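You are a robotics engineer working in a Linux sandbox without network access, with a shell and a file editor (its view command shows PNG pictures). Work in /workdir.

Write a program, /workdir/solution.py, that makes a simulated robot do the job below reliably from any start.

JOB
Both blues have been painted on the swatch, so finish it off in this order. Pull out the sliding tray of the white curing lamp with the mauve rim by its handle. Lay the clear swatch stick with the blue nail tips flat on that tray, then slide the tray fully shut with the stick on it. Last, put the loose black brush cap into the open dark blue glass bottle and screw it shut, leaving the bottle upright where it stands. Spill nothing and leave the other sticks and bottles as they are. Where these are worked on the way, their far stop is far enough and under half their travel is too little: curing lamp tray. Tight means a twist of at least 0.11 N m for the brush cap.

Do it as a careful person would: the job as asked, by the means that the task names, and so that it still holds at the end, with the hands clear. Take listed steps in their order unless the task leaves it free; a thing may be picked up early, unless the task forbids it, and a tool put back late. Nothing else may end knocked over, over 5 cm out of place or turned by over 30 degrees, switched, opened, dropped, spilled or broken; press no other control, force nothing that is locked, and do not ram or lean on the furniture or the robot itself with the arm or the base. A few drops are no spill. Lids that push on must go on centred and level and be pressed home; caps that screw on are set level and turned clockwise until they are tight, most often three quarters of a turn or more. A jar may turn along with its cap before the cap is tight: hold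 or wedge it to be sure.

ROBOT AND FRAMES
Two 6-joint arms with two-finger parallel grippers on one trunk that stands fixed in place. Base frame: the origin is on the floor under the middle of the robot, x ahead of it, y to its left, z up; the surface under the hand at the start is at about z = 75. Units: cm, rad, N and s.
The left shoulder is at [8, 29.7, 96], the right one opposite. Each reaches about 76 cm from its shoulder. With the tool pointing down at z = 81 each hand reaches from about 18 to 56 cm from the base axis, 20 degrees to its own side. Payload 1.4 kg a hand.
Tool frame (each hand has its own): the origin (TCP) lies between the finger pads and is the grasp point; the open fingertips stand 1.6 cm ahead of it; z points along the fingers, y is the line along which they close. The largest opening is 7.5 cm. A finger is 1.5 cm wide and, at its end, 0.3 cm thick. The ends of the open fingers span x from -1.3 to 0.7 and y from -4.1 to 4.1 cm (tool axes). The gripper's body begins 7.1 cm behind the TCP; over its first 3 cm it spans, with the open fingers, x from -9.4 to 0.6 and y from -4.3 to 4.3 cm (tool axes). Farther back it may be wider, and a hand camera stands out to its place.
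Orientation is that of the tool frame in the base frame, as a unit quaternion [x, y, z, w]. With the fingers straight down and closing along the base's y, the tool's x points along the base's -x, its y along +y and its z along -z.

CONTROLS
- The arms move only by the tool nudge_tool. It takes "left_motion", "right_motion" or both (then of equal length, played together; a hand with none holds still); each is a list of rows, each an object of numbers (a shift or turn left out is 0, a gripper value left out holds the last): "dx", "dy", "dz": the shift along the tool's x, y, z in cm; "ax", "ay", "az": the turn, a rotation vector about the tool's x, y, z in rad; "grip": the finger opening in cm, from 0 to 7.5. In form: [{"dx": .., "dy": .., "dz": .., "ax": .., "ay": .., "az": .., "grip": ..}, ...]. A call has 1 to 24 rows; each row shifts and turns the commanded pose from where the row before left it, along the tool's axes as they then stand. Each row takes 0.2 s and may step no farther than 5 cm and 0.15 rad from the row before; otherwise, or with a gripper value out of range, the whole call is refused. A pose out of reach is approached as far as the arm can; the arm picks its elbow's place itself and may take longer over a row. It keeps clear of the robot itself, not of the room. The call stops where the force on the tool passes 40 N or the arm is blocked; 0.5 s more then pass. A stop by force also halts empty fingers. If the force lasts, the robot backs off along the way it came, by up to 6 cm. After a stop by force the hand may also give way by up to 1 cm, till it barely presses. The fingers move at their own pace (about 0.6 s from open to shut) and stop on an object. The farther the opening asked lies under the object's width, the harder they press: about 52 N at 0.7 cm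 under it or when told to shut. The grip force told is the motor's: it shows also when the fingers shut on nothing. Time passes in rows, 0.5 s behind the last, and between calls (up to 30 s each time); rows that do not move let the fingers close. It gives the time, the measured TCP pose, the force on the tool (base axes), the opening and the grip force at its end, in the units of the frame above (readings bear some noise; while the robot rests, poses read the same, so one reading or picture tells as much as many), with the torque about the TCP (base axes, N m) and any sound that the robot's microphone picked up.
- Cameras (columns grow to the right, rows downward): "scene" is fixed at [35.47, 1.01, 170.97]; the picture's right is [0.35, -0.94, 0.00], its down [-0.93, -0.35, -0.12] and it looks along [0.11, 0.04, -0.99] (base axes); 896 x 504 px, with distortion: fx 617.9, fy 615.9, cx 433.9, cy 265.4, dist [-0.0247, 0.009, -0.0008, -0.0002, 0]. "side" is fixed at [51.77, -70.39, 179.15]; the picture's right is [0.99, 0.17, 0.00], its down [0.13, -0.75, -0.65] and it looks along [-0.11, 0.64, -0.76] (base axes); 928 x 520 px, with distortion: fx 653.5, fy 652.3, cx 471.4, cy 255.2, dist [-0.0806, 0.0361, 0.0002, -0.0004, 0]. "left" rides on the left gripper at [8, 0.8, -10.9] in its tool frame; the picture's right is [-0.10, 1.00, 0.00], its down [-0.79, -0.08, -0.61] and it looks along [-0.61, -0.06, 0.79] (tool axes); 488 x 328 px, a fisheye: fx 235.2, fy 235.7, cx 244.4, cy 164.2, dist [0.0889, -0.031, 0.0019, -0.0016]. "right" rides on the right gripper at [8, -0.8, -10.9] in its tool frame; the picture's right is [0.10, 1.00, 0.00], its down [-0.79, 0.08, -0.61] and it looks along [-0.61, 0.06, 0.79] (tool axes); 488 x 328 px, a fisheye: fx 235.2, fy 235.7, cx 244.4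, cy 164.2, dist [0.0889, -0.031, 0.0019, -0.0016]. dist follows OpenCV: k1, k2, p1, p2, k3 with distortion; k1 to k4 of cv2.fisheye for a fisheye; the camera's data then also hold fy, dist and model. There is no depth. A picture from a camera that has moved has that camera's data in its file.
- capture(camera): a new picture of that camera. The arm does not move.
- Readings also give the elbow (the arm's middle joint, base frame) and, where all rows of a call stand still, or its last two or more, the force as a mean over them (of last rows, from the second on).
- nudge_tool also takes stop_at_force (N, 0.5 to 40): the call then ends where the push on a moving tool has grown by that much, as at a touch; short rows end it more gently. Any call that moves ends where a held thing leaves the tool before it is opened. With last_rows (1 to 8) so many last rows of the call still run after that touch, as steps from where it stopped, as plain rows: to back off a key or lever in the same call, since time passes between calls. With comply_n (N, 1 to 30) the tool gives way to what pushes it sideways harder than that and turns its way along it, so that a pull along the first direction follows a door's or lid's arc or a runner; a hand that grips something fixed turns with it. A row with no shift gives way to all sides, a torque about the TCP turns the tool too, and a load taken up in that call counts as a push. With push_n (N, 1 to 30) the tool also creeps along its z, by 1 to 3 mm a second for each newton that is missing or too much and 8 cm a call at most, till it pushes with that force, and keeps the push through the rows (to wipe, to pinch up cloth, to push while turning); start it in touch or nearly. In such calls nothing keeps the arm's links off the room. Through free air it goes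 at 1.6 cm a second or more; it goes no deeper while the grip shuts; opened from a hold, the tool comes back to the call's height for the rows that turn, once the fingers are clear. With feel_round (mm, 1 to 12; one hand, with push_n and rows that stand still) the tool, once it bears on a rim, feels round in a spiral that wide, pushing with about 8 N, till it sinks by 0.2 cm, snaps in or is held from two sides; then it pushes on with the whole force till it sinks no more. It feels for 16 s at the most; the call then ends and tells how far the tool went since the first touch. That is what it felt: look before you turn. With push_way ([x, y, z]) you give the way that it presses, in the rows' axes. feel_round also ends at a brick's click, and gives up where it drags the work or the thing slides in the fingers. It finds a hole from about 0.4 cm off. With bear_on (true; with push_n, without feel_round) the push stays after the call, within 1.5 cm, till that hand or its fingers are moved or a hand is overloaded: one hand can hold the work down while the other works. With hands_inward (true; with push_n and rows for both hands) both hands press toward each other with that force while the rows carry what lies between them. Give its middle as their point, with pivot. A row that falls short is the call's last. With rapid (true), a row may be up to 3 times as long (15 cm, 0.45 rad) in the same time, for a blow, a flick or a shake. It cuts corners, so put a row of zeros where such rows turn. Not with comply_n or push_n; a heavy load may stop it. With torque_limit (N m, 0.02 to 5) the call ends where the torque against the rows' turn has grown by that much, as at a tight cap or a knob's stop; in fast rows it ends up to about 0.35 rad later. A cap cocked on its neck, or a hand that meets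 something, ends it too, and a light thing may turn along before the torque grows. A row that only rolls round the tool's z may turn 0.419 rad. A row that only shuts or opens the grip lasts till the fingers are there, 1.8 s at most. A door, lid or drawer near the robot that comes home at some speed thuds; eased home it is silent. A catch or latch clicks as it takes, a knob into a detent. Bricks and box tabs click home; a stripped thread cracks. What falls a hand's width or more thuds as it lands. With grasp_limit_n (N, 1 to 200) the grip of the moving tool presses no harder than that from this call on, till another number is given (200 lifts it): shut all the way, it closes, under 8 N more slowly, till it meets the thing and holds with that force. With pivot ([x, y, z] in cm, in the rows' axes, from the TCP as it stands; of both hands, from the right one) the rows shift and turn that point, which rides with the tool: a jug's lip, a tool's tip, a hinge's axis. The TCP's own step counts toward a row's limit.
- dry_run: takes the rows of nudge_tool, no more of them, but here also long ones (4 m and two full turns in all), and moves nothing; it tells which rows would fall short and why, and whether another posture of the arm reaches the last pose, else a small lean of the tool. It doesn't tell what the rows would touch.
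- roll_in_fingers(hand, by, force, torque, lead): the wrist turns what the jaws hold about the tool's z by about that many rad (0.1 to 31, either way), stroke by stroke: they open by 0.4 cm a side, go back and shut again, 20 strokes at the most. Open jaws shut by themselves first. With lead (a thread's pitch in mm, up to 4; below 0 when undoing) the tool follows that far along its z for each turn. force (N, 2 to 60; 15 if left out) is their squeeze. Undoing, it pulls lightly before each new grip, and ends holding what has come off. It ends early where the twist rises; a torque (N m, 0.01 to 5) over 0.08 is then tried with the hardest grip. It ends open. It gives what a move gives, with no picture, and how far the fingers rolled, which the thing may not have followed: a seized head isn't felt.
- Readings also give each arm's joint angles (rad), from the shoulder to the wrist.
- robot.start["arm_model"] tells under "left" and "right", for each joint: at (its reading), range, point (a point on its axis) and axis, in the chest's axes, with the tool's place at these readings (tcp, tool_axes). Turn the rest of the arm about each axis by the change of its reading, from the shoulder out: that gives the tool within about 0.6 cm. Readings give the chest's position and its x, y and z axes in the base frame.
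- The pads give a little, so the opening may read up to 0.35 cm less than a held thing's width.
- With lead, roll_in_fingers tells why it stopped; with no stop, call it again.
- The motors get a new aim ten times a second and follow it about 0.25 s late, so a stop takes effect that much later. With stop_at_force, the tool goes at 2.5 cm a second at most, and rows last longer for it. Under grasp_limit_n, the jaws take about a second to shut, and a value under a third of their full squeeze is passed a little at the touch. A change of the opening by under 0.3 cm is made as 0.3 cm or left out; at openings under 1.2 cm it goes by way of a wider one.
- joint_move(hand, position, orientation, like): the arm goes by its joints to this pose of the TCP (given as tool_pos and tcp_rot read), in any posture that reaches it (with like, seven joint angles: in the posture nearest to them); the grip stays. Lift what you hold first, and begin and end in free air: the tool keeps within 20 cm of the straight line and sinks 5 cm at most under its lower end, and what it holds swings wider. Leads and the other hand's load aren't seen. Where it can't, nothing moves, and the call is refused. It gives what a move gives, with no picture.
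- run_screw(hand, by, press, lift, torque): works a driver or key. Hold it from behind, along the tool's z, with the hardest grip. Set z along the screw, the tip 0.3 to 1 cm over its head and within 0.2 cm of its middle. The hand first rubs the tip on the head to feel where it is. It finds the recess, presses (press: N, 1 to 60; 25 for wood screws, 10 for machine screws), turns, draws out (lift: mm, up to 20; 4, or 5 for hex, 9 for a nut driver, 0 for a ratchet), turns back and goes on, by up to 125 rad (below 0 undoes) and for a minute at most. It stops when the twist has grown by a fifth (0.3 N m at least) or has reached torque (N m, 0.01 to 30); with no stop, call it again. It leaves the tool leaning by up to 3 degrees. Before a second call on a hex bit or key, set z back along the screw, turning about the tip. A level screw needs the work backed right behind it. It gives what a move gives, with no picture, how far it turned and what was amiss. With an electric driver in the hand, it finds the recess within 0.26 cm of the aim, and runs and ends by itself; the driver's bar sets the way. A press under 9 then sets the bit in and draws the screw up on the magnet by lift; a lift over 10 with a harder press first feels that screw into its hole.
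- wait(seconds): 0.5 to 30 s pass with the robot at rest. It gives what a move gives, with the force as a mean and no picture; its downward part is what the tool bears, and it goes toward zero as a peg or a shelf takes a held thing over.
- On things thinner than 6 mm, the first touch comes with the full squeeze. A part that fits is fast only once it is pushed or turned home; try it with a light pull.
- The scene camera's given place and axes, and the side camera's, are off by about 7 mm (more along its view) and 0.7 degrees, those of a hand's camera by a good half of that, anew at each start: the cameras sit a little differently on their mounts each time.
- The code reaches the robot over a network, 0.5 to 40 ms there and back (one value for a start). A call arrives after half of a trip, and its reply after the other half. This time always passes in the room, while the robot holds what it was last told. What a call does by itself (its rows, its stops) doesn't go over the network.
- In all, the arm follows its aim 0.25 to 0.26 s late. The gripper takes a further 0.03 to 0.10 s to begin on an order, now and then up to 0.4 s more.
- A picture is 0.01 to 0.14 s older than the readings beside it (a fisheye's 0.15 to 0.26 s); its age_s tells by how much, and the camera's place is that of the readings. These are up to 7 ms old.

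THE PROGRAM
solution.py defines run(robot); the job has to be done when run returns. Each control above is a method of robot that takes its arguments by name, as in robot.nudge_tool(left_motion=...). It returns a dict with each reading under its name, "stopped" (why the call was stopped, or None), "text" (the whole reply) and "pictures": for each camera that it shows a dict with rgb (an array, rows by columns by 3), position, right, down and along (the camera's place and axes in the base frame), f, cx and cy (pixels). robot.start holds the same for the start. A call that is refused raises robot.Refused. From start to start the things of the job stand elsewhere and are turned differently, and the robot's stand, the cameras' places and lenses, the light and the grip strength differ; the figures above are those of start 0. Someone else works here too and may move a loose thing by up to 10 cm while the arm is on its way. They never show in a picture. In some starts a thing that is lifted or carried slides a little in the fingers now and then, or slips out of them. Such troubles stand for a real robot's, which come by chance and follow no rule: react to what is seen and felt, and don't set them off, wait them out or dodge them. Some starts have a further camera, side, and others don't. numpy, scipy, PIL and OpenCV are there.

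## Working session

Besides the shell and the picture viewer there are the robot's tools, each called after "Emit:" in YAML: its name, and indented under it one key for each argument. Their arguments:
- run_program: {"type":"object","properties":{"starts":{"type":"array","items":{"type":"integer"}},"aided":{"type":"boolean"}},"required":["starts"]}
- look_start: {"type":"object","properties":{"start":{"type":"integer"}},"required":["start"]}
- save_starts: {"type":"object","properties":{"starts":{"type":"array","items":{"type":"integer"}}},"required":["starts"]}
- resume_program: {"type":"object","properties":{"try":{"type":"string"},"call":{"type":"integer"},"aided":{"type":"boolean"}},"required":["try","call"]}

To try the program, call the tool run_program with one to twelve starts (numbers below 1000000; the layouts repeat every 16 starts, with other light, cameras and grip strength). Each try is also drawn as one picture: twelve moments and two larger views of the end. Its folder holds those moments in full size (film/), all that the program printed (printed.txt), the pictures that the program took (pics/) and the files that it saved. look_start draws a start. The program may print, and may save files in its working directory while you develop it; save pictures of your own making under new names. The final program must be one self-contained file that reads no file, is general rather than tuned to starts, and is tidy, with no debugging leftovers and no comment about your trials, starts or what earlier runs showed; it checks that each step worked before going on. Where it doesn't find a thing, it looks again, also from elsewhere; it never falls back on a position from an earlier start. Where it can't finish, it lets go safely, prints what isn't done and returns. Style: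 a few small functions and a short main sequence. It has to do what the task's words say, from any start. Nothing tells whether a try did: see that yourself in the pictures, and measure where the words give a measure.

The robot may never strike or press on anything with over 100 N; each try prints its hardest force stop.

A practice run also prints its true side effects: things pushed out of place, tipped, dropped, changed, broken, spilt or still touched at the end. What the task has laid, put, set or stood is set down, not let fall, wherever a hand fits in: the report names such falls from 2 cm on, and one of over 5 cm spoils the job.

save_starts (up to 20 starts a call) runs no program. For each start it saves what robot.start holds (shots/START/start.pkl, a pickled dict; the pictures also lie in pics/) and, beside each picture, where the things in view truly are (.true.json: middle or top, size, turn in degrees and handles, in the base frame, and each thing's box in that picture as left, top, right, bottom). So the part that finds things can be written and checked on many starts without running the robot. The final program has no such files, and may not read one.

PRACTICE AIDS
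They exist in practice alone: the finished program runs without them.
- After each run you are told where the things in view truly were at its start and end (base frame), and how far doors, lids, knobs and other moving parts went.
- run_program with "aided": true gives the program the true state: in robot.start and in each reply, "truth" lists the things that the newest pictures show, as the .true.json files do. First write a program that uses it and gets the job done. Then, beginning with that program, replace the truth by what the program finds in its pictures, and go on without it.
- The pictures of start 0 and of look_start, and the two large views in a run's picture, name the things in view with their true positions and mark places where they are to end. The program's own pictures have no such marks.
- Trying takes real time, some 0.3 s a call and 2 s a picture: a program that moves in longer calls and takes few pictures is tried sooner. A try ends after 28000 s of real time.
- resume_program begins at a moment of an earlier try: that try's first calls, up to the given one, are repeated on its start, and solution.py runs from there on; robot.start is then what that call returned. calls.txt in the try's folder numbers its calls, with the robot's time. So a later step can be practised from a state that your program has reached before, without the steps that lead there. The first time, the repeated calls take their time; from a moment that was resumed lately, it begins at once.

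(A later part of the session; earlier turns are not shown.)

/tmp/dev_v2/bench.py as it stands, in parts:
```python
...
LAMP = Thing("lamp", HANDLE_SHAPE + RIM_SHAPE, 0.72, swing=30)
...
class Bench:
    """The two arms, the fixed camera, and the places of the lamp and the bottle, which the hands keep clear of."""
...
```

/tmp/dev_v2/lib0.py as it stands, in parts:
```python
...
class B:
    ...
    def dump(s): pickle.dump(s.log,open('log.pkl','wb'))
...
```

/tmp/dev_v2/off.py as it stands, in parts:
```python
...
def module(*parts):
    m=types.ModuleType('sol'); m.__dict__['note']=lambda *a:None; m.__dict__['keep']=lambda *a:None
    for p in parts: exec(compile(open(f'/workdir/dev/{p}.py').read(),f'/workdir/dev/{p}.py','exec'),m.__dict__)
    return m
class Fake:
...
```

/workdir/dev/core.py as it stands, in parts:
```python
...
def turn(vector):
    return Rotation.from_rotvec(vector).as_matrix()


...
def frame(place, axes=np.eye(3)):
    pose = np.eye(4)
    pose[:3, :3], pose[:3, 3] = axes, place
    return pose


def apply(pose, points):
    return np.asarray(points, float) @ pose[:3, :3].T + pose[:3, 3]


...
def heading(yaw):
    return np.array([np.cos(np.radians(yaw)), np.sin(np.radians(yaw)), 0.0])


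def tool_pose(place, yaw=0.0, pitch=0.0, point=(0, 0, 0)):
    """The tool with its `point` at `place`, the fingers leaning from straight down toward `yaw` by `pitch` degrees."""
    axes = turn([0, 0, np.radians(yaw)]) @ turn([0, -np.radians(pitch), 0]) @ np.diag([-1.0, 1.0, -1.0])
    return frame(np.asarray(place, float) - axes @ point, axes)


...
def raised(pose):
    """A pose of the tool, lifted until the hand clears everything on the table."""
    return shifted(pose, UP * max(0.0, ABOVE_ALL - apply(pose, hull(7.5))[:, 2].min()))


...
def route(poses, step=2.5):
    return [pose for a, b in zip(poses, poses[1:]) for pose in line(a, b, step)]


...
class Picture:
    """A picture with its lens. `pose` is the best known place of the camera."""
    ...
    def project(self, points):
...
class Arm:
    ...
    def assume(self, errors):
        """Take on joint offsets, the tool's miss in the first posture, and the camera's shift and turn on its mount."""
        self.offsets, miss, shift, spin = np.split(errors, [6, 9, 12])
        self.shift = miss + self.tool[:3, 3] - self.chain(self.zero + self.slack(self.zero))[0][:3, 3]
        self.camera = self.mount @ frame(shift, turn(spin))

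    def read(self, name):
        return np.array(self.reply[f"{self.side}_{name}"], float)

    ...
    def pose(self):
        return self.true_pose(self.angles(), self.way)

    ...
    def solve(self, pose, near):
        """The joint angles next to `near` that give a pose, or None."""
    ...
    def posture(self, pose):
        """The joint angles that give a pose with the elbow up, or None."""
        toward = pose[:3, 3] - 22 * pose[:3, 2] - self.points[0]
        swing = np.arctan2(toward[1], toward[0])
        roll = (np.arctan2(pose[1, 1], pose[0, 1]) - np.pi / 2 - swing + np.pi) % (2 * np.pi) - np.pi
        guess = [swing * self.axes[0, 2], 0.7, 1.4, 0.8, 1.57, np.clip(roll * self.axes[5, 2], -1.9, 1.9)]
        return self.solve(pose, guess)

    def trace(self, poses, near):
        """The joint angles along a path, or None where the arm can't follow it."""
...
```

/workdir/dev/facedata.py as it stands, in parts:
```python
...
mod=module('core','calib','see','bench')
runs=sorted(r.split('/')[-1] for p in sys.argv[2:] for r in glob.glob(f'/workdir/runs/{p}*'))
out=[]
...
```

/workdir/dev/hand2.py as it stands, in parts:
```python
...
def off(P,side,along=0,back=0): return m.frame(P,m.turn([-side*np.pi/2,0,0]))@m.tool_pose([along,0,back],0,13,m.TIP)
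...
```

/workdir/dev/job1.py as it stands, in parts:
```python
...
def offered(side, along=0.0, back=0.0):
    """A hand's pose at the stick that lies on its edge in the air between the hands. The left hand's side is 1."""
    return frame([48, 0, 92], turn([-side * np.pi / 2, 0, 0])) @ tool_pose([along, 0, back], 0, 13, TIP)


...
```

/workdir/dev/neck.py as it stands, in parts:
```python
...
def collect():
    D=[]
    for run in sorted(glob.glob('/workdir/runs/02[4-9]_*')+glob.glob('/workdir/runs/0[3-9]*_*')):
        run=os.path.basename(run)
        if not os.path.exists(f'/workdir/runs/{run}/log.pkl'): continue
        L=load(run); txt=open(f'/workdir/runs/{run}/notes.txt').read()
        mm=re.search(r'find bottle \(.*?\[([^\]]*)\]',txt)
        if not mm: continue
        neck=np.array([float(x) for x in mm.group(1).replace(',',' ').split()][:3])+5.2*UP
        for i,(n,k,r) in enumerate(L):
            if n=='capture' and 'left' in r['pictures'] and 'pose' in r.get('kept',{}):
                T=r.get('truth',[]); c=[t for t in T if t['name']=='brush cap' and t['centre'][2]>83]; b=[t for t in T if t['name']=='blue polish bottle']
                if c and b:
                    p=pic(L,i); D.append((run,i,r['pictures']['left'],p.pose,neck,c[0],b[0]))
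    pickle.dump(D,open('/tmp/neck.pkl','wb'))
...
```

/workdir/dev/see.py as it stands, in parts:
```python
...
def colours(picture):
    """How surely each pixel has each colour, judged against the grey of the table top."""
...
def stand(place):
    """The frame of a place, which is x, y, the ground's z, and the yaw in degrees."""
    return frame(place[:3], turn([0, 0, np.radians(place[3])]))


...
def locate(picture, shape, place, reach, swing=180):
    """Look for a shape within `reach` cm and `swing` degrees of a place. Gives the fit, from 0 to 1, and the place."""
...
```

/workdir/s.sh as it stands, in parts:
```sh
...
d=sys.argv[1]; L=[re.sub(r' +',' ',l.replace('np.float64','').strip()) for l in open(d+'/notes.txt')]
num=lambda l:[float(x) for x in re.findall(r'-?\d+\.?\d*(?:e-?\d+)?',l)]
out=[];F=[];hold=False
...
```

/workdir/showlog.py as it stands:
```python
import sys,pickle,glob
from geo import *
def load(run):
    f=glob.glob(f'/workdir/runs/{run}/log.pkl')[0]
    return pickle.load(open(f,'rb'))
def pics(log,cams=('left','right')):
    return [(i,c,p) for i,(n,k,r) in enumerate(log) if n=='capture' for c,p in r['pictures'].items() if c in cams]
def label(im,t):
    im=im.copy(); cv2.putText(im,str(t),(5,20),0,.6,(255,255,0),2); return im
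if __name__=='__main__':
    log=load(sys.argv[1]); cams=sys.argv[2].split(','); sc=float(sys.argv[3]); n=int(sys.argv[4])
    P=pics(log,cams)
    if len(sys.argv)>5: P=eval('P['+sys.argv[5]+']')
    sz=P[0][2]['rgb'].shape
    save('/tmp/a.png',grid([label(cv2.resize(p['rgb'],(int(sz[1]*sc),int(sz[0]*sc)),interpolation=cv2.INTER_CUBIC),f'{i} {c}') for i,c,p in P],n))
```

View /workdir/runs/054_start9/film.png

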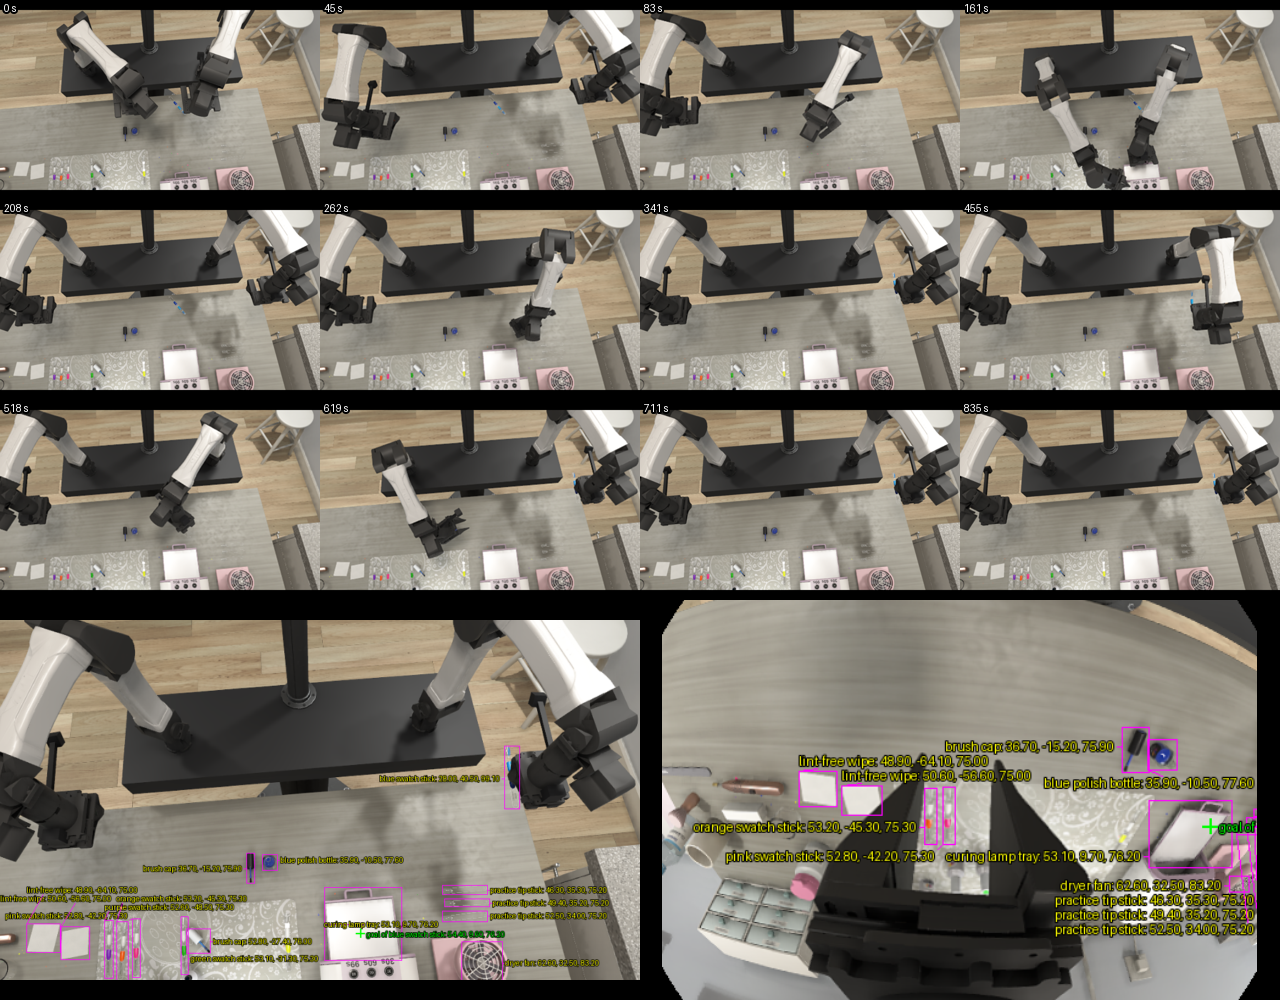

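```bash
cd /workdir; cat > /tmp/q.py <<'E'
import sys; sys.path.insert(0,'/workdir')
from dev.off import *
from showlog import load
m=module('core','calib','see','bench','job1')
log=load('054_start2')
for i,(n,k,r) in enumerate(log):
    if 425<=i<=476:
        T=[t for t in r.get('truth',[]) if t['name']=='curing lamp tray']
        print(i,n[:5],[a[:5] for a in k],r.get('left_tool_pos'),r.get('right_tool_pos'),r.get('left_force'),r.get('right_force'),r.get('left_opening'),(T[0]['now'],T[0]['centre']) if T and n=='capture' else '')
for run in('054_start9','054_start0','054_start2'):
    st=load(run)[0][2]; b=m.Bench(Fake(st))
    for arm,p in((b.left,m.offered(1)),(b.right,m.offered(-1,-3.8,5))):
        print(run,arm.points[0],arm.posture(p) is not None,[ (None if (q:=arm.solve(p,[0,.7,1.4,.8,1.57,r])) is None else np.degrees(q).round()) for r in(-1.9,-1,0,1,1.9)])
E
python3 /tmp/q.py; sed -n '/^23[0-9]\|^24[0-4]/p' runs/054_start9/notes.txt | cut -c1-200
```

```text
425 nudge ['right'] [50.1, 10.12, 76.23] [67.35, 2.29, 86.69] [-4.1, 0.4, 1.0] [-3.4, -1.2, 2.6] 6.55 
426 nudge ['right'] [50.1, 10.12, 76.23] [67.3, 2.15, 85.66] [-3.2, 1.7, 1.4] [-7.9, -2.8, 2.1] 6.55 
427 nudge ['right'] [50.1, 10.12, 76.23] [67.35, 2.27, 85.61] [-3.7, 1.5, 1.3] [-3.1, -1.6, 2.6] 6.55 
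428 nudge ['right'] [50.12, 10.14, 76.22] [67.21, 2.23, 85.18] [-3.0, 0.7, 1.0] [1.7, 0.9, 2.4] 6.55 
429 nudge ['right'] [50.12, 10.14, 76.22] [67.25, 2.1, 85.02] [-2.7, 1.2, 0.3] [-5.3, -1.7, 5.6] 6.55 
430 nudge ['right'] [50.12, 10.14, 76.22] [67.3, 2.09, 84.96] [-2.3, 0.7, 0.0] [1.1, 0.2, 8.3] 6.55 
431 nudge ['right'] [50.12, 10.14, 76.22] [67.29, 2.1, 84.97] [-3.3, 2.0, 1.8] [1.0, 1.6, 6.5] 6.55 
432 nudge ['left_'] [50.08, 10.15, 76.2] [67.3, 2.1, 84.97] [-1.0, -0.1, 3.4] [1.3, 0.8, 7.3] 6.55 
433 nudge ['left_'] [50.28, 10.18, 76.21] [67.29, 2.1, 84.96] [-9.4, 4.4, 4.5] [0.7, 0.2, 7.8] 6.55 
434 nudge ['left_'] [51.15, 10.17, 76.13] [67.3, 2.1, 84.97] [-9.1, 3.9, 5.3] [1.8, 1.0, 7.8] 6.55 
435 nudge ['left_'] [51.91, 10.15, 76.15] [67.3, 2.1, 84.97] [-7.3, 2.8, 5.8] [1.2, 0.3, 7.2] 6.55 
436 nudge ['left_'] [52.63, 10.12, 76.17] [67.3, 2.1, 84.96] [-8.0, 3.1, 4.0] [1.8, 0.8, 7.2] 6.55 
437 nudge ['left_'] [53.56, 10.12, 76.17] [67.3, 2.1, 84.96] [-5.5, 2.4, 6.4] [0.0, 1.4, 6.9] 6.55 
438 nudge ['left_'] [54.1, 10.1, 76.14] [67.3, 2.1, 84.96] [-7.9, 2.4, 4.0] [0.8, 0.3, 7.0] 6.55 
439 nudge ['left_'] [54.9, 10.09, 76.17] [67.3, 2.1, 84.96] [-7.1, 2.0, 3.2] [1.6, -0.4, 7.0] 6.55 
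440 nudge ['left_'] [55.6, 10.08, 76.13] [67.3, 2.1, 84.96] [-10.8, 4.6, 5.6] [1.4, 0.8, 7.1] 6.55 
441 nudge ['left_'] [56.27, 10.07, 76.15] [67.3, 2.1, 84.96] [-5.3, -0.3, 3.5] [1.1, 1.2, 6.7] 6.55 
442 nudge ['left_'] [56.97, 10.02, 76.16] [67.3, 2.1, 84.96] [-10.2, 3.8, 5.2] [1.1, 0.3, 6.5] 6.55 
443 nudge ['left_'] [57.65, 10.04, 76.18] [67.31, 2.1, 84.96] [-7.9, 2.7, 3.7] [1.0, 0.0, 6.5] 6.55 
444 nudge ['left_'] [58.19, 10.01, 76.17] [67.31, 2.1, 84.96] [-8.1, 1.0, 4.0] [0.0, 2.0, 6.3] 6.55 
445 nudge ['left_'] [59.1, 10.0, 76.15] [67.27, 2.22, 84.96] [-6.5, 2.0, 4.5] [-0.9, -1.0, 5.9] 6.55 
446 nudge ['left_'] [59.82, 10.0, 76.15] [67.29, 2.17, 84.93] [-9.0, 3.2, 5.0] [0.4, 0.2, 6.3] 6.55 
447 nudge ['left_'] [60.49, 9.96, 76.17] [67.29, 2.17, 84.94] [-9.3, 2.5, 4.8] [-1.2, 0.1, 6.1] 6.55 
448 nudge ['left_'] [61.0, 9.98, 76.18] [67.29, 2.17, 84.93] [-8.9, 3.6, 4.3] [-0.7, -0.1, 6.7] 6.55 
449 nudge ['left_'] [61.69, 9.94, 76.18] [67.29, 2.17, 84.94] [-7.9, 2.9, 4.1] [-0.1, 0.6, 6.5] 6.55 
450 nudge ['left_'] [62.02, 9.94, 76.19] [67.29, 2.17, 84.94] [-8.3, 2.1, 4.5] [-0.2, -0.2, 6.3] 6.55 
451 nudge ['left_'] [62.25, 9.92, 76.22] [67.28, 2.15, 84.91] [1.4, -2.6, 3.2] [0.2, -0.8, 6.0] 6.55 
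452 nudge ['left_'] [62.34, 9.96, 76.18] [67.27, 2.16, 84.91] [-14.6, 5.8, 6.5] [-0.2, 0.2, 7.2] 6.55 
453 nudge ['left_'] [62.47, 9.96, 76.26] [67.28, 2.15, 84.91] [-2.8, -0.9, 5.6] [0.2, -0.9, 5.8] 6.55 
454 nudge ['left_'] [62.76, 10.03, 76.18] [67.28, 2.15, 84.91] [-15.8, 5.8, 6.6] [0.0, -0.1, 7.2] 6.55 
455 nudge ['left_'] [62.98, 9.99, 76.23] [67.27, 2.15, 84.91] [-4.3, 0.5, 6.0] [-0.2, 0.2, 6.0] 6.55 
456 nudge ['left_'] [63.4, 9.92, 76.18] [67.28, 2.14, 84.91] [-0.7, -1.7, 4.7] [1.1, 0.2, 5.5] 6.55 
457 nudge ['left_'] [63.42, 9.9, 76.14] [67.27, 2.15, 84.9] [-11.1, 1.4, 6.7] [-0.2, -0.5, 6.3] 6.55 
458 captu ['camer'] None None None None None (-0.0, [71.6, 9.3, 76.2])
459 nudge ['left_'] [63.37, 9.88, 76.2] [67.28, 2.16, 84.92] [2.4, -1.9, 1.2] [-0.1, 0.1, 6.2] 6.55 
460 nudge ['right'] [63.36, 9.88, 76.19] [67.34, 2.2, 85.25] [0.4, -0.8, 1.1] [-7.6, -2.8, -0.2] 6.55 
461 nudge ['right'] [63.35, 9.88, 76.19] [67.03, 2.0, 94.41] [-0.1, -0.7, 1.5] [7.8, 3.9, -1.3] 6.55 
462 nudge ['right'] [63.35, 9.88, 76.2] [27.6, -40.99, 100.64] [0.7, 0.3, 0.3] [4.3, -1.3, 3.0] 6.55 
463 nudge ['right'] [63.35, 9.88, 76.2] [27.59, -40.99, 100.64] [0.4, -1.7, 0.5] [2.5, -1.0, 1.4] 6.55 
464 nudge ['right', 'grasp'] [63.35, 9.89, 76.2] [27.45, -40.99, 100.68] [1.3, -0.4, 0.3] [2.2, -0.4, 1.3] 6.55 
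465 nudge ['left_', 'grasp'] [63.35, 9.88, 76.2] [27.45, -40.99, 100.68] [0.9, -1.7, -0.6] [1.4, -1.0, 0.5] 7.49 
466 nudge ['left_'] [60.5, 10.17, 76.6] [27.45, -40.99, 100.68] [8.1, -3.1, -3.2] [1.8, -0.6, 1.1] 7.49 
467 nudge ['left_'] [60.67, 9.97, 87.32] [27.45, -40.99, 100.68] [-6.0, 3.2, -2.3] [1.7, 0.0, 0.5] 7.49 
468 nudge ['left_'] [60.79, 9.47, 88.53] [27.44, -40.99, 100.68] [-7.1, 2.5, -0.8] [1.6, -1.0, -0.7] 7.49 
469 nudge ['left_'] [60.94, 9.44, 88.28] [27.44, -40.99, 100.68] [8.3, -3.5, 0.4] [2.7, -0.1, -0.6] 7.49 
470 wait ['secon'] [60.79, 9.51, 88.05] [27.44, -40.99, 100.68] [7.9, -3.4, 0.1] [2.1, -0.2, 0.3] 7.49 
471 captu ['camer'] None None None None None (-0.0, [71.7, 9.3, 76.2])
472 nudge ['left_'] [59.72, 10.43, 89.08] [27.43, -40.99, 100.68] [-1.9, -0.6, -1.2] [2.0, -0.7, 0.1] 7.49 
473 nudge ['left_'] [59.37, 10.59, 88.7] [27.43, -40.99, 100.68] [-5.8, 0.8, -2.8] [1.8, 0.1, 0.4] 7.49 
474 wait ['secon'] [59.54, 10.52, 88.97] [27.43, -40.99, 100.68] [-4.9, 2.0, -2.7] [1.4, -0.1, 0.3] 7.49 
475 captu ['camer'] None None None None None (-0.0, [71.7, 9.3, 76.2])
476 nudge ['left_'] [58.7, 10.18, 87.0] [27.43, -40.98, 100.68] [7.9, -3.9, -1.3] [2.1, 0.0, 0.7] 7.49 
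054_start9 [ 6.01 29.99 91.92] True [array([ 15.,  50., 109., -70.,  28.,  90.]), array([ 15.,  50., 109., -70.,  28.,  90.]), array([ 15.,  50., 109., -70.,  28.,  90.]), array([ 15.,  50., 109., -70.,  28.,  90.]), array([ 15.,  50., 109., -70.,  28.,  90.])]
054_start9 [  5.99 -30.01  91.92] True [array([  9.,  45., 122., -78.,  22.,  90.]), array([  9.,  45., 122., -78.,  22.,  90.]), array([  9.,  45., 122., -78.,  22.,  90.]), array([  9.,  45., 122., -78.,  22.,  90.]), array([  9.,  45., 122., -78.,  22.,  90.])]
054_start0 [ 6.   29.99 91.9 ] True [array([ 15.,  50., 109., -70.,  28.,  90.]), array([ 15.,  50., 109., -70.,  28.,  90.]), array([ 15.,  50., 109., -70.,  28.,  90.]), array([ 15.,  50., 109., -70.,  28.,  90.]), array([ 15.,  50., 109., -70.,  28.,  90.])]
054_start0 [  5.98 -30.01  91.9 ] True [array([  9.,  45., 122., -78.,  22.,  90.]), array([  9.,  45., 122., -78.,  22.,  90.]), array([  9.,  45., 122., -78.,  22.,  90.]), array([  9.,  45., 122., -78.,  22.,  90.]), array([  9.,  45., 122., -78.,  22.,  90.])]
054_start2 [ 6.   29.99 91.94] True [array([ 15.,  50., 109., -70.,  28.,  90.]), array([ 15.,  50., 109., -70.,  28.,  90.]), array([ 15.,  50., 109., -70.,  28.,  90.]), array([ 15.,  50., 109., -70.,  28.,  90.]), array([ 15.,  50., 109., -70.,  28.,  90.])]
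054_start2 [  5.98 -30.01  91.94] True [array([  9.,  45., 122., -78.,  22.,  90.]), array([  9.,  45., 122., -78.,  22.,  90.]), array([  9.,  45., 122., -78.,  22.,  90.]), array([  9.,  45., 122., -78.,  22.,  90.]), array([  9.,  45., 122., -78.,  22.,  90.])]
230    glide [1.36 0.27 1.21] [0.4 0.6 2.5]
232    bear [0.13 0.02 0.25] [ 0.11 -0.44  0.1 ] [-0.6  0.4  4.2] [-0.1   0.02 -0.02] [ 0.61 -0.12  0.78]
232 touch [0.14 0.02 0.05] [-0.6  0.4  4.2]
233 took 1.02 8.4 [ 0.12 -0.12  0.03]
234    bear [ 0.31 -0.14  0.24] [-0.23 -0.76 -0.04] [ 0.6 -0.5  2.7] [-0.02  0.09 -0.02] [ 0.44 -0.21  0.48]
243 FAILED the right arm can't reach there
```

```bash
cd /workdir; cat > /tmp/q.py <<'E'
import sys; sys.path.insert(0,'/workdir')
from dev.off import *
from showlog import load
import cv2
m=module('core','calib','see','bench','job1')
log=load('054_start9')
for i,(n,k,r) in enumerate(log):
    if 233<=i<=245: print(i,n[:5],[(a[:5],len(v) if type(v) is list else v) for a,v in k.items()],r.get('left_tool_pos'),r.get('right_tool_pos'),r.get('right_joint angles'),r.get('stopped'),'out of reach' in r['text'])
log=load('054_start2'); ims=[]
for i,pl in((471,[64.08,8.8,75,-2]),(524,[64.21,9.09,75,-3])):
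    r=log[i][2]; p=m.Picture(r['pictures']['left']); p.pose=r['kept']['pose']
    c=m.colours(p); im=cv2.resize(p.rgb,None,fx=2,fy=2); mk=cv2.resize(np.uint8(255*np.dstack([c['mauve']]*3)),None,fx=2,fy=2)
    for _,co in m.RIM_SHAPE:
        for a in(im,mk): cv2.polylines(a,[cv2.convexHull(np.int32(p.project(m.apply(m.stand(np.array(pl,float)),co))*2))],True,(255,0,0))
    ims.append(np.hstack([im[:400,200:900],mk[:400,200:900]]))
    for x in np.arange(62,64.8,.3): print(i,round(x,1),m.locate(p,m.RIM_SHAPE,[x,9,75,-1.5],0.12,3))
cv2.imwrite('/tmp/q.png',np.vstack(ims)[...,::-1])
E
python3 /tmp/q.py
```

```text
233 nudge [('left_', 1), ('grasp', 200)] [37.04, 23.2, 76.6] [28.5, -43.94, 100.15] [-0.487, 0.023, 0.0, 1.707, 1.302, 1.566, -0.438] None False
234 nudge [('left_', 1)] [37.25, 23.17, 76.62] [28.5, -43.94, 100.16] [-0.487, 0.023, 0.0, 1.705, 1.302, 1.566, -0.438] None False
235 nudge [('left_', 5)] [37.08, 23.24, 88.47] [28.51, -43.94, 100.16] [-0.487, 0.023, 0.0, 1.705, 1.302, 1.566, -0.438] None False
236 nudge [('left_', 3)] [36.91, 23.34, 93.02] [28.51, -43.94, 100.16] [-0.487, 0.023, 0.0, 1.705, 1.302, 1.566, -0.438] None False
237 nudge [('left_', 1)] [36.91, 23.33, 93.02] [28.51, -43.94, 100.16] [-0.487, 0.023, 0.0, 1.705, 1.302, 1.566, -0.438] None False
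238 nudge [('left_', 24)] [52.03, 3.96, 90.3] [28.53, -43.95, 100.17] [-0.487, 0.023, 0.0, 1.705, 1.302, 1.566, -0.438] None False
239 nudge [('left_', 13)] [49.08, 0.45, 93.07] [28.54, -43.95, 100.17] [-0.487, 0.023, 0.0, 1.705, 1.302, 1.566, -0.438] None False
240 nudge [('left_', 1)] [49.04, 0.39, 92.27] [28.54, -43.95, 100.17] [-0.487, 0.023, 0.0, 1.705, 1.302, 1.566, -0.438] None False
241 nudge [('right', 1), ('grasp', 200)] [49.04, 0.39, 92.29] [28.54, -43.95, 100.17] [-0.487, 0.023, 0.0, 1.705, 1.302, 1.566, -0.438] None False
242 nudge [('right', 4)] [49.04, 0.38, 92.29] [28.52, -44.0, 100.2] [-0.489, 0.023, 0.0, 1.703, 1.304, 1.566, -0.44] None False
243 nudge [('right', 1), ('grasp', 200)] [49.04, 0.38, 92.29] [28.52, -43.99, 100.2] [-0.489, 0.023, 0.0, 1.703, 1.304, 1.566, -0.44] None False
244 nudge [('right', 1)] [49.04, 0.38, 92.29] [28.2, -44.0, 100.52] [-0.492, 0.007, 0.0, 1.707, 1.311, 1.567, -0.449] None False
245 nudge [('right', 1)] [49.04, 0.37, 92.29] [28.19, -43.99, 100.52] [-0.492, 0.007, 0.0, 1.707, 1.312, 1.567, -0.447] None False
471 62.0 (0.5649814605712891, array([62.2 ,  8.92, 75.  , -5.  ]))
471 62.3 (0.6113799214363098, array([62.5 ,  8.96, 75.  , -5.  ]))
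471 62.6 (0.6534867286682129, array([62.8 ,  9.04, 75.  , -5.  ]))
471 62.9 (0.6913148164749146, array([63.1 ,  9.04, 75.  , -5.  ]))
471 63.2 (0.7309677004814148, array([63.4 ,  9.04, 75.  , -4.5 ]))
471 63.5 (0.7755340337753296, array([63.7 ,  8.88, 75.  , -3.  ]))
471 63.8 (0.8051112294197083, array([64. ,  8.8, 75. , -2.5]))
471 64.1 (0.8098763823509216, array([64.14,  8.8 , 75.  , -2.  ]))
471 64.4 (0.8071587085723877, array([64.2,  8.8, 75. , -2. ]))
471 64.7 (0.7804556488990784, array([64.5,  8.8, 75. , -0.5]))
524 62.0 (0.5390828251838684, array([62.2 ,  8.92, 75.  , -5.  ]))
524 62.3 (0.5840926170349121, array([62.5 ,  9.08, 75.  , -5.  ]))
524 62.6 (0.6291377544403076, array([62.8,  9.2, 75. , -5. ]))
524 62.9 (0.6809917092323303, array([63.1 ,  8.92, 75.  ,  1.5 ]))
524 63.2 (0.7323341965675354, array([63.4 ,  8.96, 75.  ,  0.  ]))
524 63.5 (0.7849668264389038, array([63.7,  9.2, 75. , -4. ]))
524 63.8 (0.8220815658569336, array([64. ,  9.2, 75. , -4. ]))
524 64.1 (0.8326030373573303, array([64.22,  9.08, 75.  , -3.  ]))
524 64.4 (0.8309440016746521, array([64.2 ,  9.04, 75.  , -2.5 ]))
524 64.7 (0.8110982179641724, array([64.5,  9. , 75. , -2. ]))
```

View /tmp/q.png

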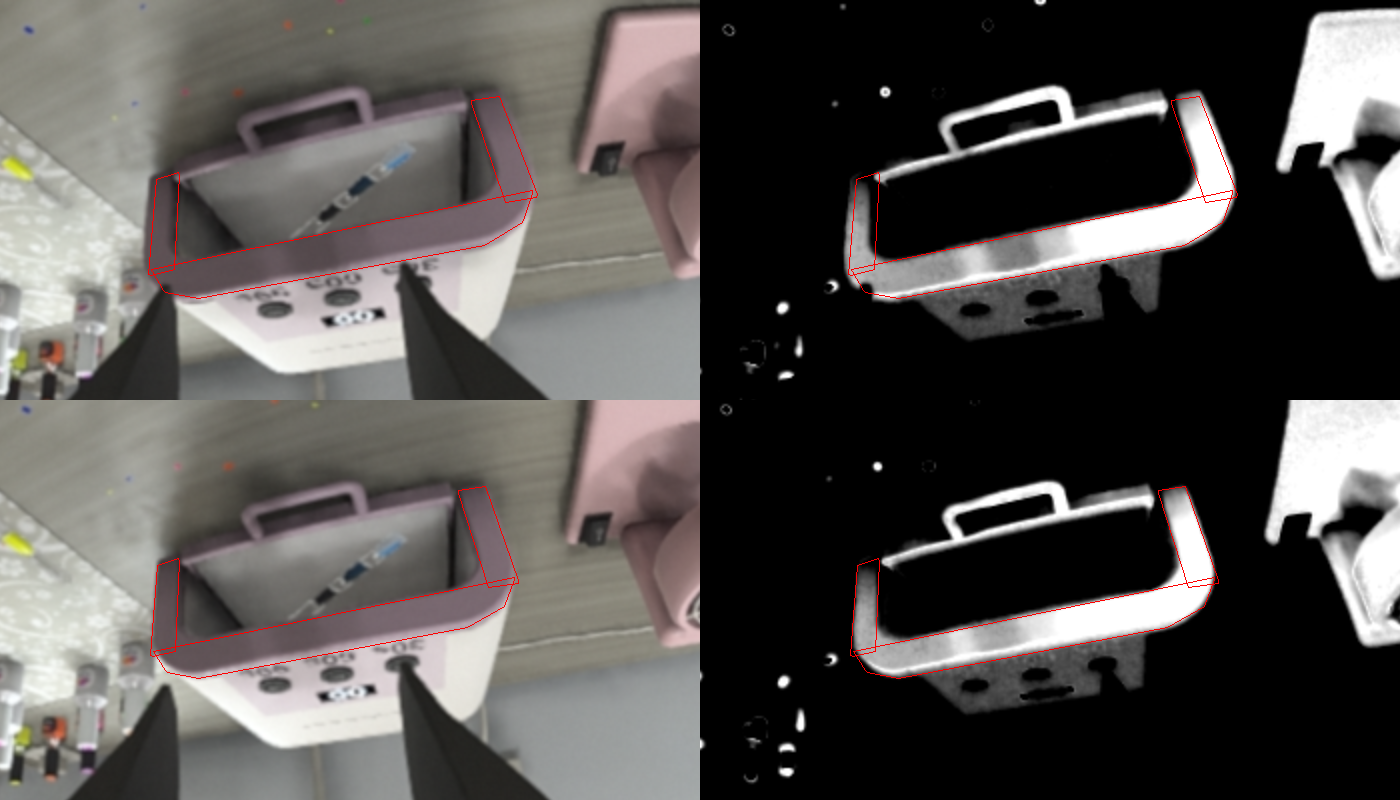

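```bash
cd /workdir; cat > /tmp/q.py <<'E'
import sys,re,glob; sys.path.insert(0,'/workdir')
from dev.off import *
from showlog import load
m=module('core','calib','see','bench','job1')
log=load('054_start2')
for i in(471,475,524,528):
    r=log[i][2]; p=m.Picture(r['pictures']['left']); p.pose=r['kept']['pose']
    print(i,p.pose[:3,3],p.told[:3,3],np.degrees(r['kept']['state'][0]),m.locate(p,m.HANDLE_SHAPE,[63,9,75,-1.5],4,10),m.locate(p,m.RIM_SHAPE,[63,9,75,-1.5],4,10),m.locate(p,m.LAMP.shape,[63,9,75,-1.5],4,10))
for d in sorted(glob.glob('runs/0[345]*/notes.txt')):
    L=open(d).read().split('\n'); out=[]; shut=False
    for l in L:
        if 'LAMP all' in l: shut=abs(float(l.split()[3]))<.03
        if ' pulled ' in l and shut: out.append(round(float(l.split()[2]),2)); shut=False
    if out: print(d.split('/')[1][:3]+'_'+d.split('start')[1].split('/')[0],*out,end=' | ')
E
python3 /tmp/q.py
```

```text
471 [47.88 12.76 94.02] [49.32 13.91 93.98] [21.66 67.22 25.04 59.63 94.33  0.63] (0.7072051167488098, array([64.04,  8.71, 75.  , -1.  ])) (0.8106924891471863, array([64.1 ,  8.83, 75.  , -2.5 ])) (0.805148184299469, array([64.05,  8.79, 75.  , -2.  ]))
475 [46.66 14.2  94.55] [48.1  15.35 94.54] [20.91 54.82 47.29 47.93 92.89 -1.33] (0.726003110408783, array([63.,  9., 75., -1.])) (0.8304905295372009, array([62.87,  9.  , 75.  , -1.5 ])) (0.82389235496521, array([62.92,  9.  , 75.  , -1.5 ]))
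524 [46.95 13.83 94.83] [48.4  14.98 94.84] [21.09 56.25 43.77 49.62 93.7  -0.56] (0.7348604202270508, array([64.38,  9.12, 75.  , -3.  ])) (0.8327432870864868, array([64.22,  9.08, 75.  , -3.  ])) (0.8257875442504883, array([64.3 ,  9.08, 75.  , -3.  ]))
528 [47.2  14.67 94.77] [48.61 15.77 94.77] [20.43 55.9  44.73 49.13 91.92 -2.79] (0.7386812567710876, array([64.54,  9.08, 75.  , -2.5 ])) (0.8404841423034668, array([64.39,  9.08, 75.  , -3.  ])) (0.8343868255615234, array([64.47,  9.04, 75.  , -3.  ]))
032_37 -0.96 | 032_40 -0.13 | 032_45 -0.29 | 036_100 -0.04 | 036_102 -0.38 | 036_103 -0.13 | 036_104 -0.13 | 036_105 -0.21 | 036_107 -0.17 | 036_109 -0.13 | 036_37 -0.13 | 037_102 -0.25 | 037_104 -0.09 | 037_106 -0.13 | 037_109 -0.25 | 037_111 -0.25 | 037_112 -0.21 | 037_113 -0.13 | 037_114 -0.29 | 038_102 -0.21 | 038_108 -0.13 | 038_110 -0.21 | 038_111 -0.29 | 038_114 -0.17 | 038_115 -0.13 | 038_37 -0.17 | 040_7 -0.13 | 041_201 -0.21 | 041_202 -0.13 | 041_203 -0.09 | 041_204 -0.17 | 041_205 -0.17 | 041_206 -0.13 | 041_207 -0.33 | 042_200 -0.13 | 042_208 -0.13 | 042_209 -0.25 | 042_210 -0.25 | 042_211 -0.17 | 042_212 -0.13 | 042_213 -0.17 | 042_215 -0.08 | 045_214 -0.17 | 045_220 -0.13 | 045_221 -0.21 | 045_222 -0.17 | 045_223 -0.25 | 045_224 -0.21 | 045_226 -0.08 | 045_228 -0.09 | 045_233 -0.42 | 048_303 -0.29 | 048_305 -0.08 | 049_226 -0.21 | 054_0 -0.17 | 054_2 1.08 -0.29 | 
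```

```bash
cd /workdir; cat > dev/tray2.py <<'E'
import sys,re,glob,pickle; sys.path.insert(0,'/workdir')
from dev.off import *
from showlog import load
m=module('core','calib','see','bench','job1'); out=[]
runs=sorted(r.split('/')[-1] for p in('032_start37','041','042','045','048','054') for r in glob.glob(f'runs/{p}*'))
num=lambda l:[float(x) for x in re.findall(r'-?\d+\.?\d*(?:e-?\d+)?',l.replace('float64',''))]
for run in runs[int(sys.argv[1])::2]:
    log=load(run); L=open(f'runs/{run}/notes.txt').read().split('\n'); rim=h=None
    for l in L:
        if "sight lamp's rim" in l: rim=num(l)
        if "sight tray's handle" in l: h=num(l)
        if ' pulled ' in l and rim and h:
            r0,r=log[int(rim[0])][2],log[int(h[0])][2]; T=[t for t in r.get('truth',[]) if t['name']=='curing lamp tray']
            if not T or 'kept' not in r: continue
            p=m.Picture(r['pictures']['left']); p.pose=r['kept']['pose']
            s,q=m.locate(p,m.RIM_SHAPE,rim[2:6],2,10); H=np.array(h[2:6])
            out.append((run,h[0],T[0]['now'],num(l)[1]-T[0]['now'],(q-H)[:3]@m.heading(H[3])-T[0]['now'],s,np.degrees(r0['kept']['state'][0][2]),np.degrees(r['kept']['state'][0][2])))
pickle.dump(out,open(f'/tmp/tray2_{sys.argv[1]}.pkl','wb'))
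E
time (OMP_NUM_THREADS=1 python3 dev/tray2.py 0 & OMP_NUM_THREADS=1 python3 dev/tray2.py 1; wait)
python3 - <<'E'
import pickle,numpy as np
np.set_printoptions(precision=2,suppress=True,linewidth=170)
O=pickle.load(open('/tmp/tray2_0.pkl','rb'))+pickle.load(open('/tmp/tray2_1.pkl','rb'))
for shut in(True,False):
    A=np.array([o[3:] for o in O if (o[2]<2)==shut]); print('shut' if shut else 'open',len(A))
    for n,c in zip('two one score elbow1 elbow2'.split(),A.T): print('  ',n,np.percentile(c,[0,3,20,50,80,97,100]))
for o in O:
    if abs(o[3]+.15)>.45 or min(o[6:])<32: print(o[:2],np.array(o[2:]))
E
```

```text
shut 62
   two [-0.96 -0.39 -0.29 -0.19 -0.13 -0.05  1.08]
   one [-0.21 -0.21 -0.17 -0.15 -0.12 -0.08 -0.04]
   score [0.72 0.75 0.78 0.8  0.84 0.85 0.85]
   elbow1 [20.73 27.96 43.73 62.88 73.55 78.55 79.17]
   elbow2 [28.79 31.78 45.08 62.28 73.89 78.11 78.87]
open 75
   two [-0.5  -0.45 -0.34 -0.24 -0.17  0.56  0.8 ]
   one [-2.57 -2.46 -2.39 -2.26 -2.18 -1.44 -1.2 ]
   score [0. 0. 0. 0. 0. 0. 0.]
   elbow1 [27.64 29.46 42.75 64.52 73.73 78.43 79.78]
   elbow2 [ 85.07  88.38  93.91 102.56 109.11 111.91 112.06]
('032_start37', 427.0) [ 0.   -0.96 -0.17  0.85 72.3  60.07]
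('054_start2', 266.0) [12.14  0.67 -1.33  0.   29.38 90.33]
('054_start2', 361.0) [12.14  0.63 -1.37  0.   29.68 91.17]
('054_start2', 405.0) [12.14  0.8  -1.2   0.   27.64 90.69]
('054_start2', 475.0) [-0.    1.08 -0.14  0.83 25.04 47.29]
('042_start209', 61.0) [ 0.   -0.13 -0.17  0.79 20.73 28.79]
('042_start209', 131.0) [12.19 -0.12 -2.14  0.   29.4  87.56]
('042_start209', 174.0) [12.19 -0.12 -2.16  0.   30.08 85.07]
('042_start209', 243.0) [ 0.   -0.25 -0.16  0.78 28.56 30.43]
real	0m33.999s
user	1m1.479s
sys	0m2.016s
```

```bash
cd /workdir; grep calib runs/054_start9/notes.txt -A1; cat > dev/hand3.py <<'E'
exec(open('/workdir/dev/hand2.py').read().split('for P in')[0])
L,R=b.left,b.right
def mg(arm,p):
    q=arm.posture(p); return 'None' if q is None else '%s m%.0f'%(np.degrees(q).round(),np.degrees(min((q-arm.low).min(),(arm.high-q).min())))
for x,z,al in product((48,52,55),(92,96),(-3.8,3.8)):
    P=[x,0,z]; print(x,z,al,mg(L,off(P,1)),mg(L,off(P,1,0,5)),mg(R,off(P,-1,al,5)),mg(R,off(P,-1,al,-1.1)))
E
python3 dev/hand3.py
```

```text
48 calib [-0.39 -0.5  -0.74  1.92  0.06 -0.82  1.35 -3.   -1.11  0.1   1.55  0.11 -0.61  0.5  -0.62] [ 0.42  0.78  0.24 -0.28 -0.25 -0.06 -1.37  2.42  0.1  -0.25 -0.62 -0.6  -0.6   0.63 -0.06] [ 1.16 -0.19 -0.69  0.74 -0.02  1.  ]
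48 find lamp (0.8645692467689514, array([56.28, 10.26, 75.  ,  0.  ]))
48 92 -3.8 [ 15.  50. 109. -70.  28.  90.] m15 [  8.  49. 112. -72.  21.  90.] m13 [  9.  45. 122. -78.  22.  90.] m6 [ 18.  47. 118. -76.  31.  90.] m9
48 92 3.8 [ 15.  50. 109. -70.  28.  90.] m15 [  8.  49. 112. -72.  21.  90.] m13 [  8.  54. 100. -65.  21.  90.] m15 [ 15.  56.  96. -63.  28.  90.] m22
48 96 -3.8 [ 15.  43. 110. -64.  28.  90.] m21 [  8.  42. 113. -65.  21.  90.] m16 [  9.  37. 123. -71.  22.  90.] m14 [ 18.  39. 119. -69.  31.  90.] m16
48 96 3.8 [ 15.  43. 110. -64.  28.  90.] m21 [  8.  42. 113. -65.  21.  90.] m16 [  8.  47. 101. -59.  21.  90.] m15 [ 15.  49.  97. -57.  28.  90.] m22
52 92 -3.8 [ 13.  55.  97. -63.  26.  90.] m21 [  8.  54. 100. -65.  21.  90.] m15 [  8.  49. 111. -71.  21.  90.] m13 [ 16.  51. 107. -69.  29.  90.] m15
52 92 3.8 [ 13.  55.  97. -63.  26.  90.] m21 [  8.  54. 100. -65.  21.  90.] m15 [  7.  60.  86. -57.  20.  90.] m15 [ 14.  62.  82. -55.  27.  90.] m21
52 96 -3.8 [ 13.  49.  97. -57.  26.  90.] m21 [  8.  48. 100. -59.  21.  90.] m15 [  8.  42. 112. -65.  21.  90.] m16 [ 16.  44. 108. -63.  29.  90.] m22
52 96 3.8 [ 13.  49.  97. -57.  26.  90.] m21 [  8.  48. 100. -59.  21.  90.] m15 [  7.  54.  87. -52.  20.  90.] m15 [ 14.  56.  83. -50.  27.  90.] m21
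55 92 -3.8 [ 13.  60.  86. -57.  26.  90.] m20 [  7.  59.  89. -59.  20.  90.] m15 [  8.  53. 102. -66.  21.  90.] m15 [ 15.  55.  98. -64.  28.  90.] m21
55 92 3.8 [ 13.  60.  86. -57.  26.  90.] m20 [  7.  59.  89. -59.  20.  90.] m15 [  7.  65.  74. -51.  20.  90.] m14 [ 13.  67.  70. -48.  26.  90.] m21
55 96 -3.8 [ 13.  54.  87. -52.  26.  90.] m20 [  7.  53.  90. -54.  20.  90.] m15 [  8.  47. 103. -60.  21.  90.] m15 [ 15.  48.  99. -58.  28.  90.] m23
55 96 3.8 [ 13.  54.  87. -52.  26.  90.] m20 [  7.  53.  90. -54.  20.  90.] m15 [  7.  60.  75. -46.  20.  90.] m14 [ 13.  62.  71. -44.  26.  90.] m21
```

```bash
cd /workdir; cat > /tmp/q.py <<'E'
import sys; sys.path.insert(0,'/workdir')
from dev.off import *
from showlog import load
m=module('core','calib','see','bench','job1')
st=load('054_start9')[0][2]; b=m.Bench(Fake(st)); R=b.right
R.assume(np.array([0.42,0.78,0.24,-0.28,-0.25,-0.06,-1.37,2.42,0.1,-0.25,-0.62,-0.6,-0.6,0.63,-0.06])*R.SPREAD)
p=m.raised(m.offered(-1,-3.8,5)); print(p,R.posture(p),np.degrees(R.low),np.degrees(R.high))
for r in(-1.9,-1,0,1,1.9): print(r,R.solve(p,[.3,.7,1.4,.8,1.57,r]))
rng=np.random.default_rng(0)
def off(P,side,along=0,back=0): return m.frame(P,m.turn([-side*np.pi/2,0,0]))@m.tool_pose([along,0,back],0,13,m.TIP)
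for P,al in(([48,0,92],-3.8),([48,0,92],3.8),([52,0,93],-3.8),([50,0,93],3.8)):
    bad=np.zeros(2)
    for n in range(200):
        for k,(arm,ps) in enumerate(((b.left,[off(P,1),off(P,1,0,5)]),(R,[off(P,-1,al,5),off(P,-1,al,-1.1)]))):
            arm.assume(rng.normal(size=15)*arm.SPREAD)
            q=arm.posture(m.raised(ps[0])); bad[k]+= q is None or arm.trace(m.route([m.raised(ps[0])]+ps),q) is None
    print(P,al,bad)
E
python3 /tmp/q.py
```

```text
[[-0.97  0.    0.22 44.23]
 [ 0.22  0.    0.97 -6.65]
 [-0.    1.   -0.   92.75]
 [ 0.    0.    0.    1.  ]] [ 0.15  0.77  2.12 -1.33  0.39  1.57] [-144.56  -84.56   23.2   -84.56    5.44 -114.56] [169.56 114.56 171.56  84.56 174.56 114.56]
-1.9 [ 0.15  0.77  2.12 -1.33  0.39  1.57]
-1 [ 0.15  0.77  2.12 -1.33  0.39  1.57]
0 [ 0.15  0.77  2.12 -1.33  0.39  1.57]
1 [ 0.15  0.77  2.12 -1.33  0.39  1.57]
1.9 [ 0.15  0.77  2.12 -1.33  0.39  1.57]
[48, 0, 92] -3.8 [ 0. 23.]
[48, 0, 92] 3.8 [2. 0.]
[52, 0, 93] -3.8 [0. 1.]
[50, 0, 93] 3.8 [0. 1.]
```

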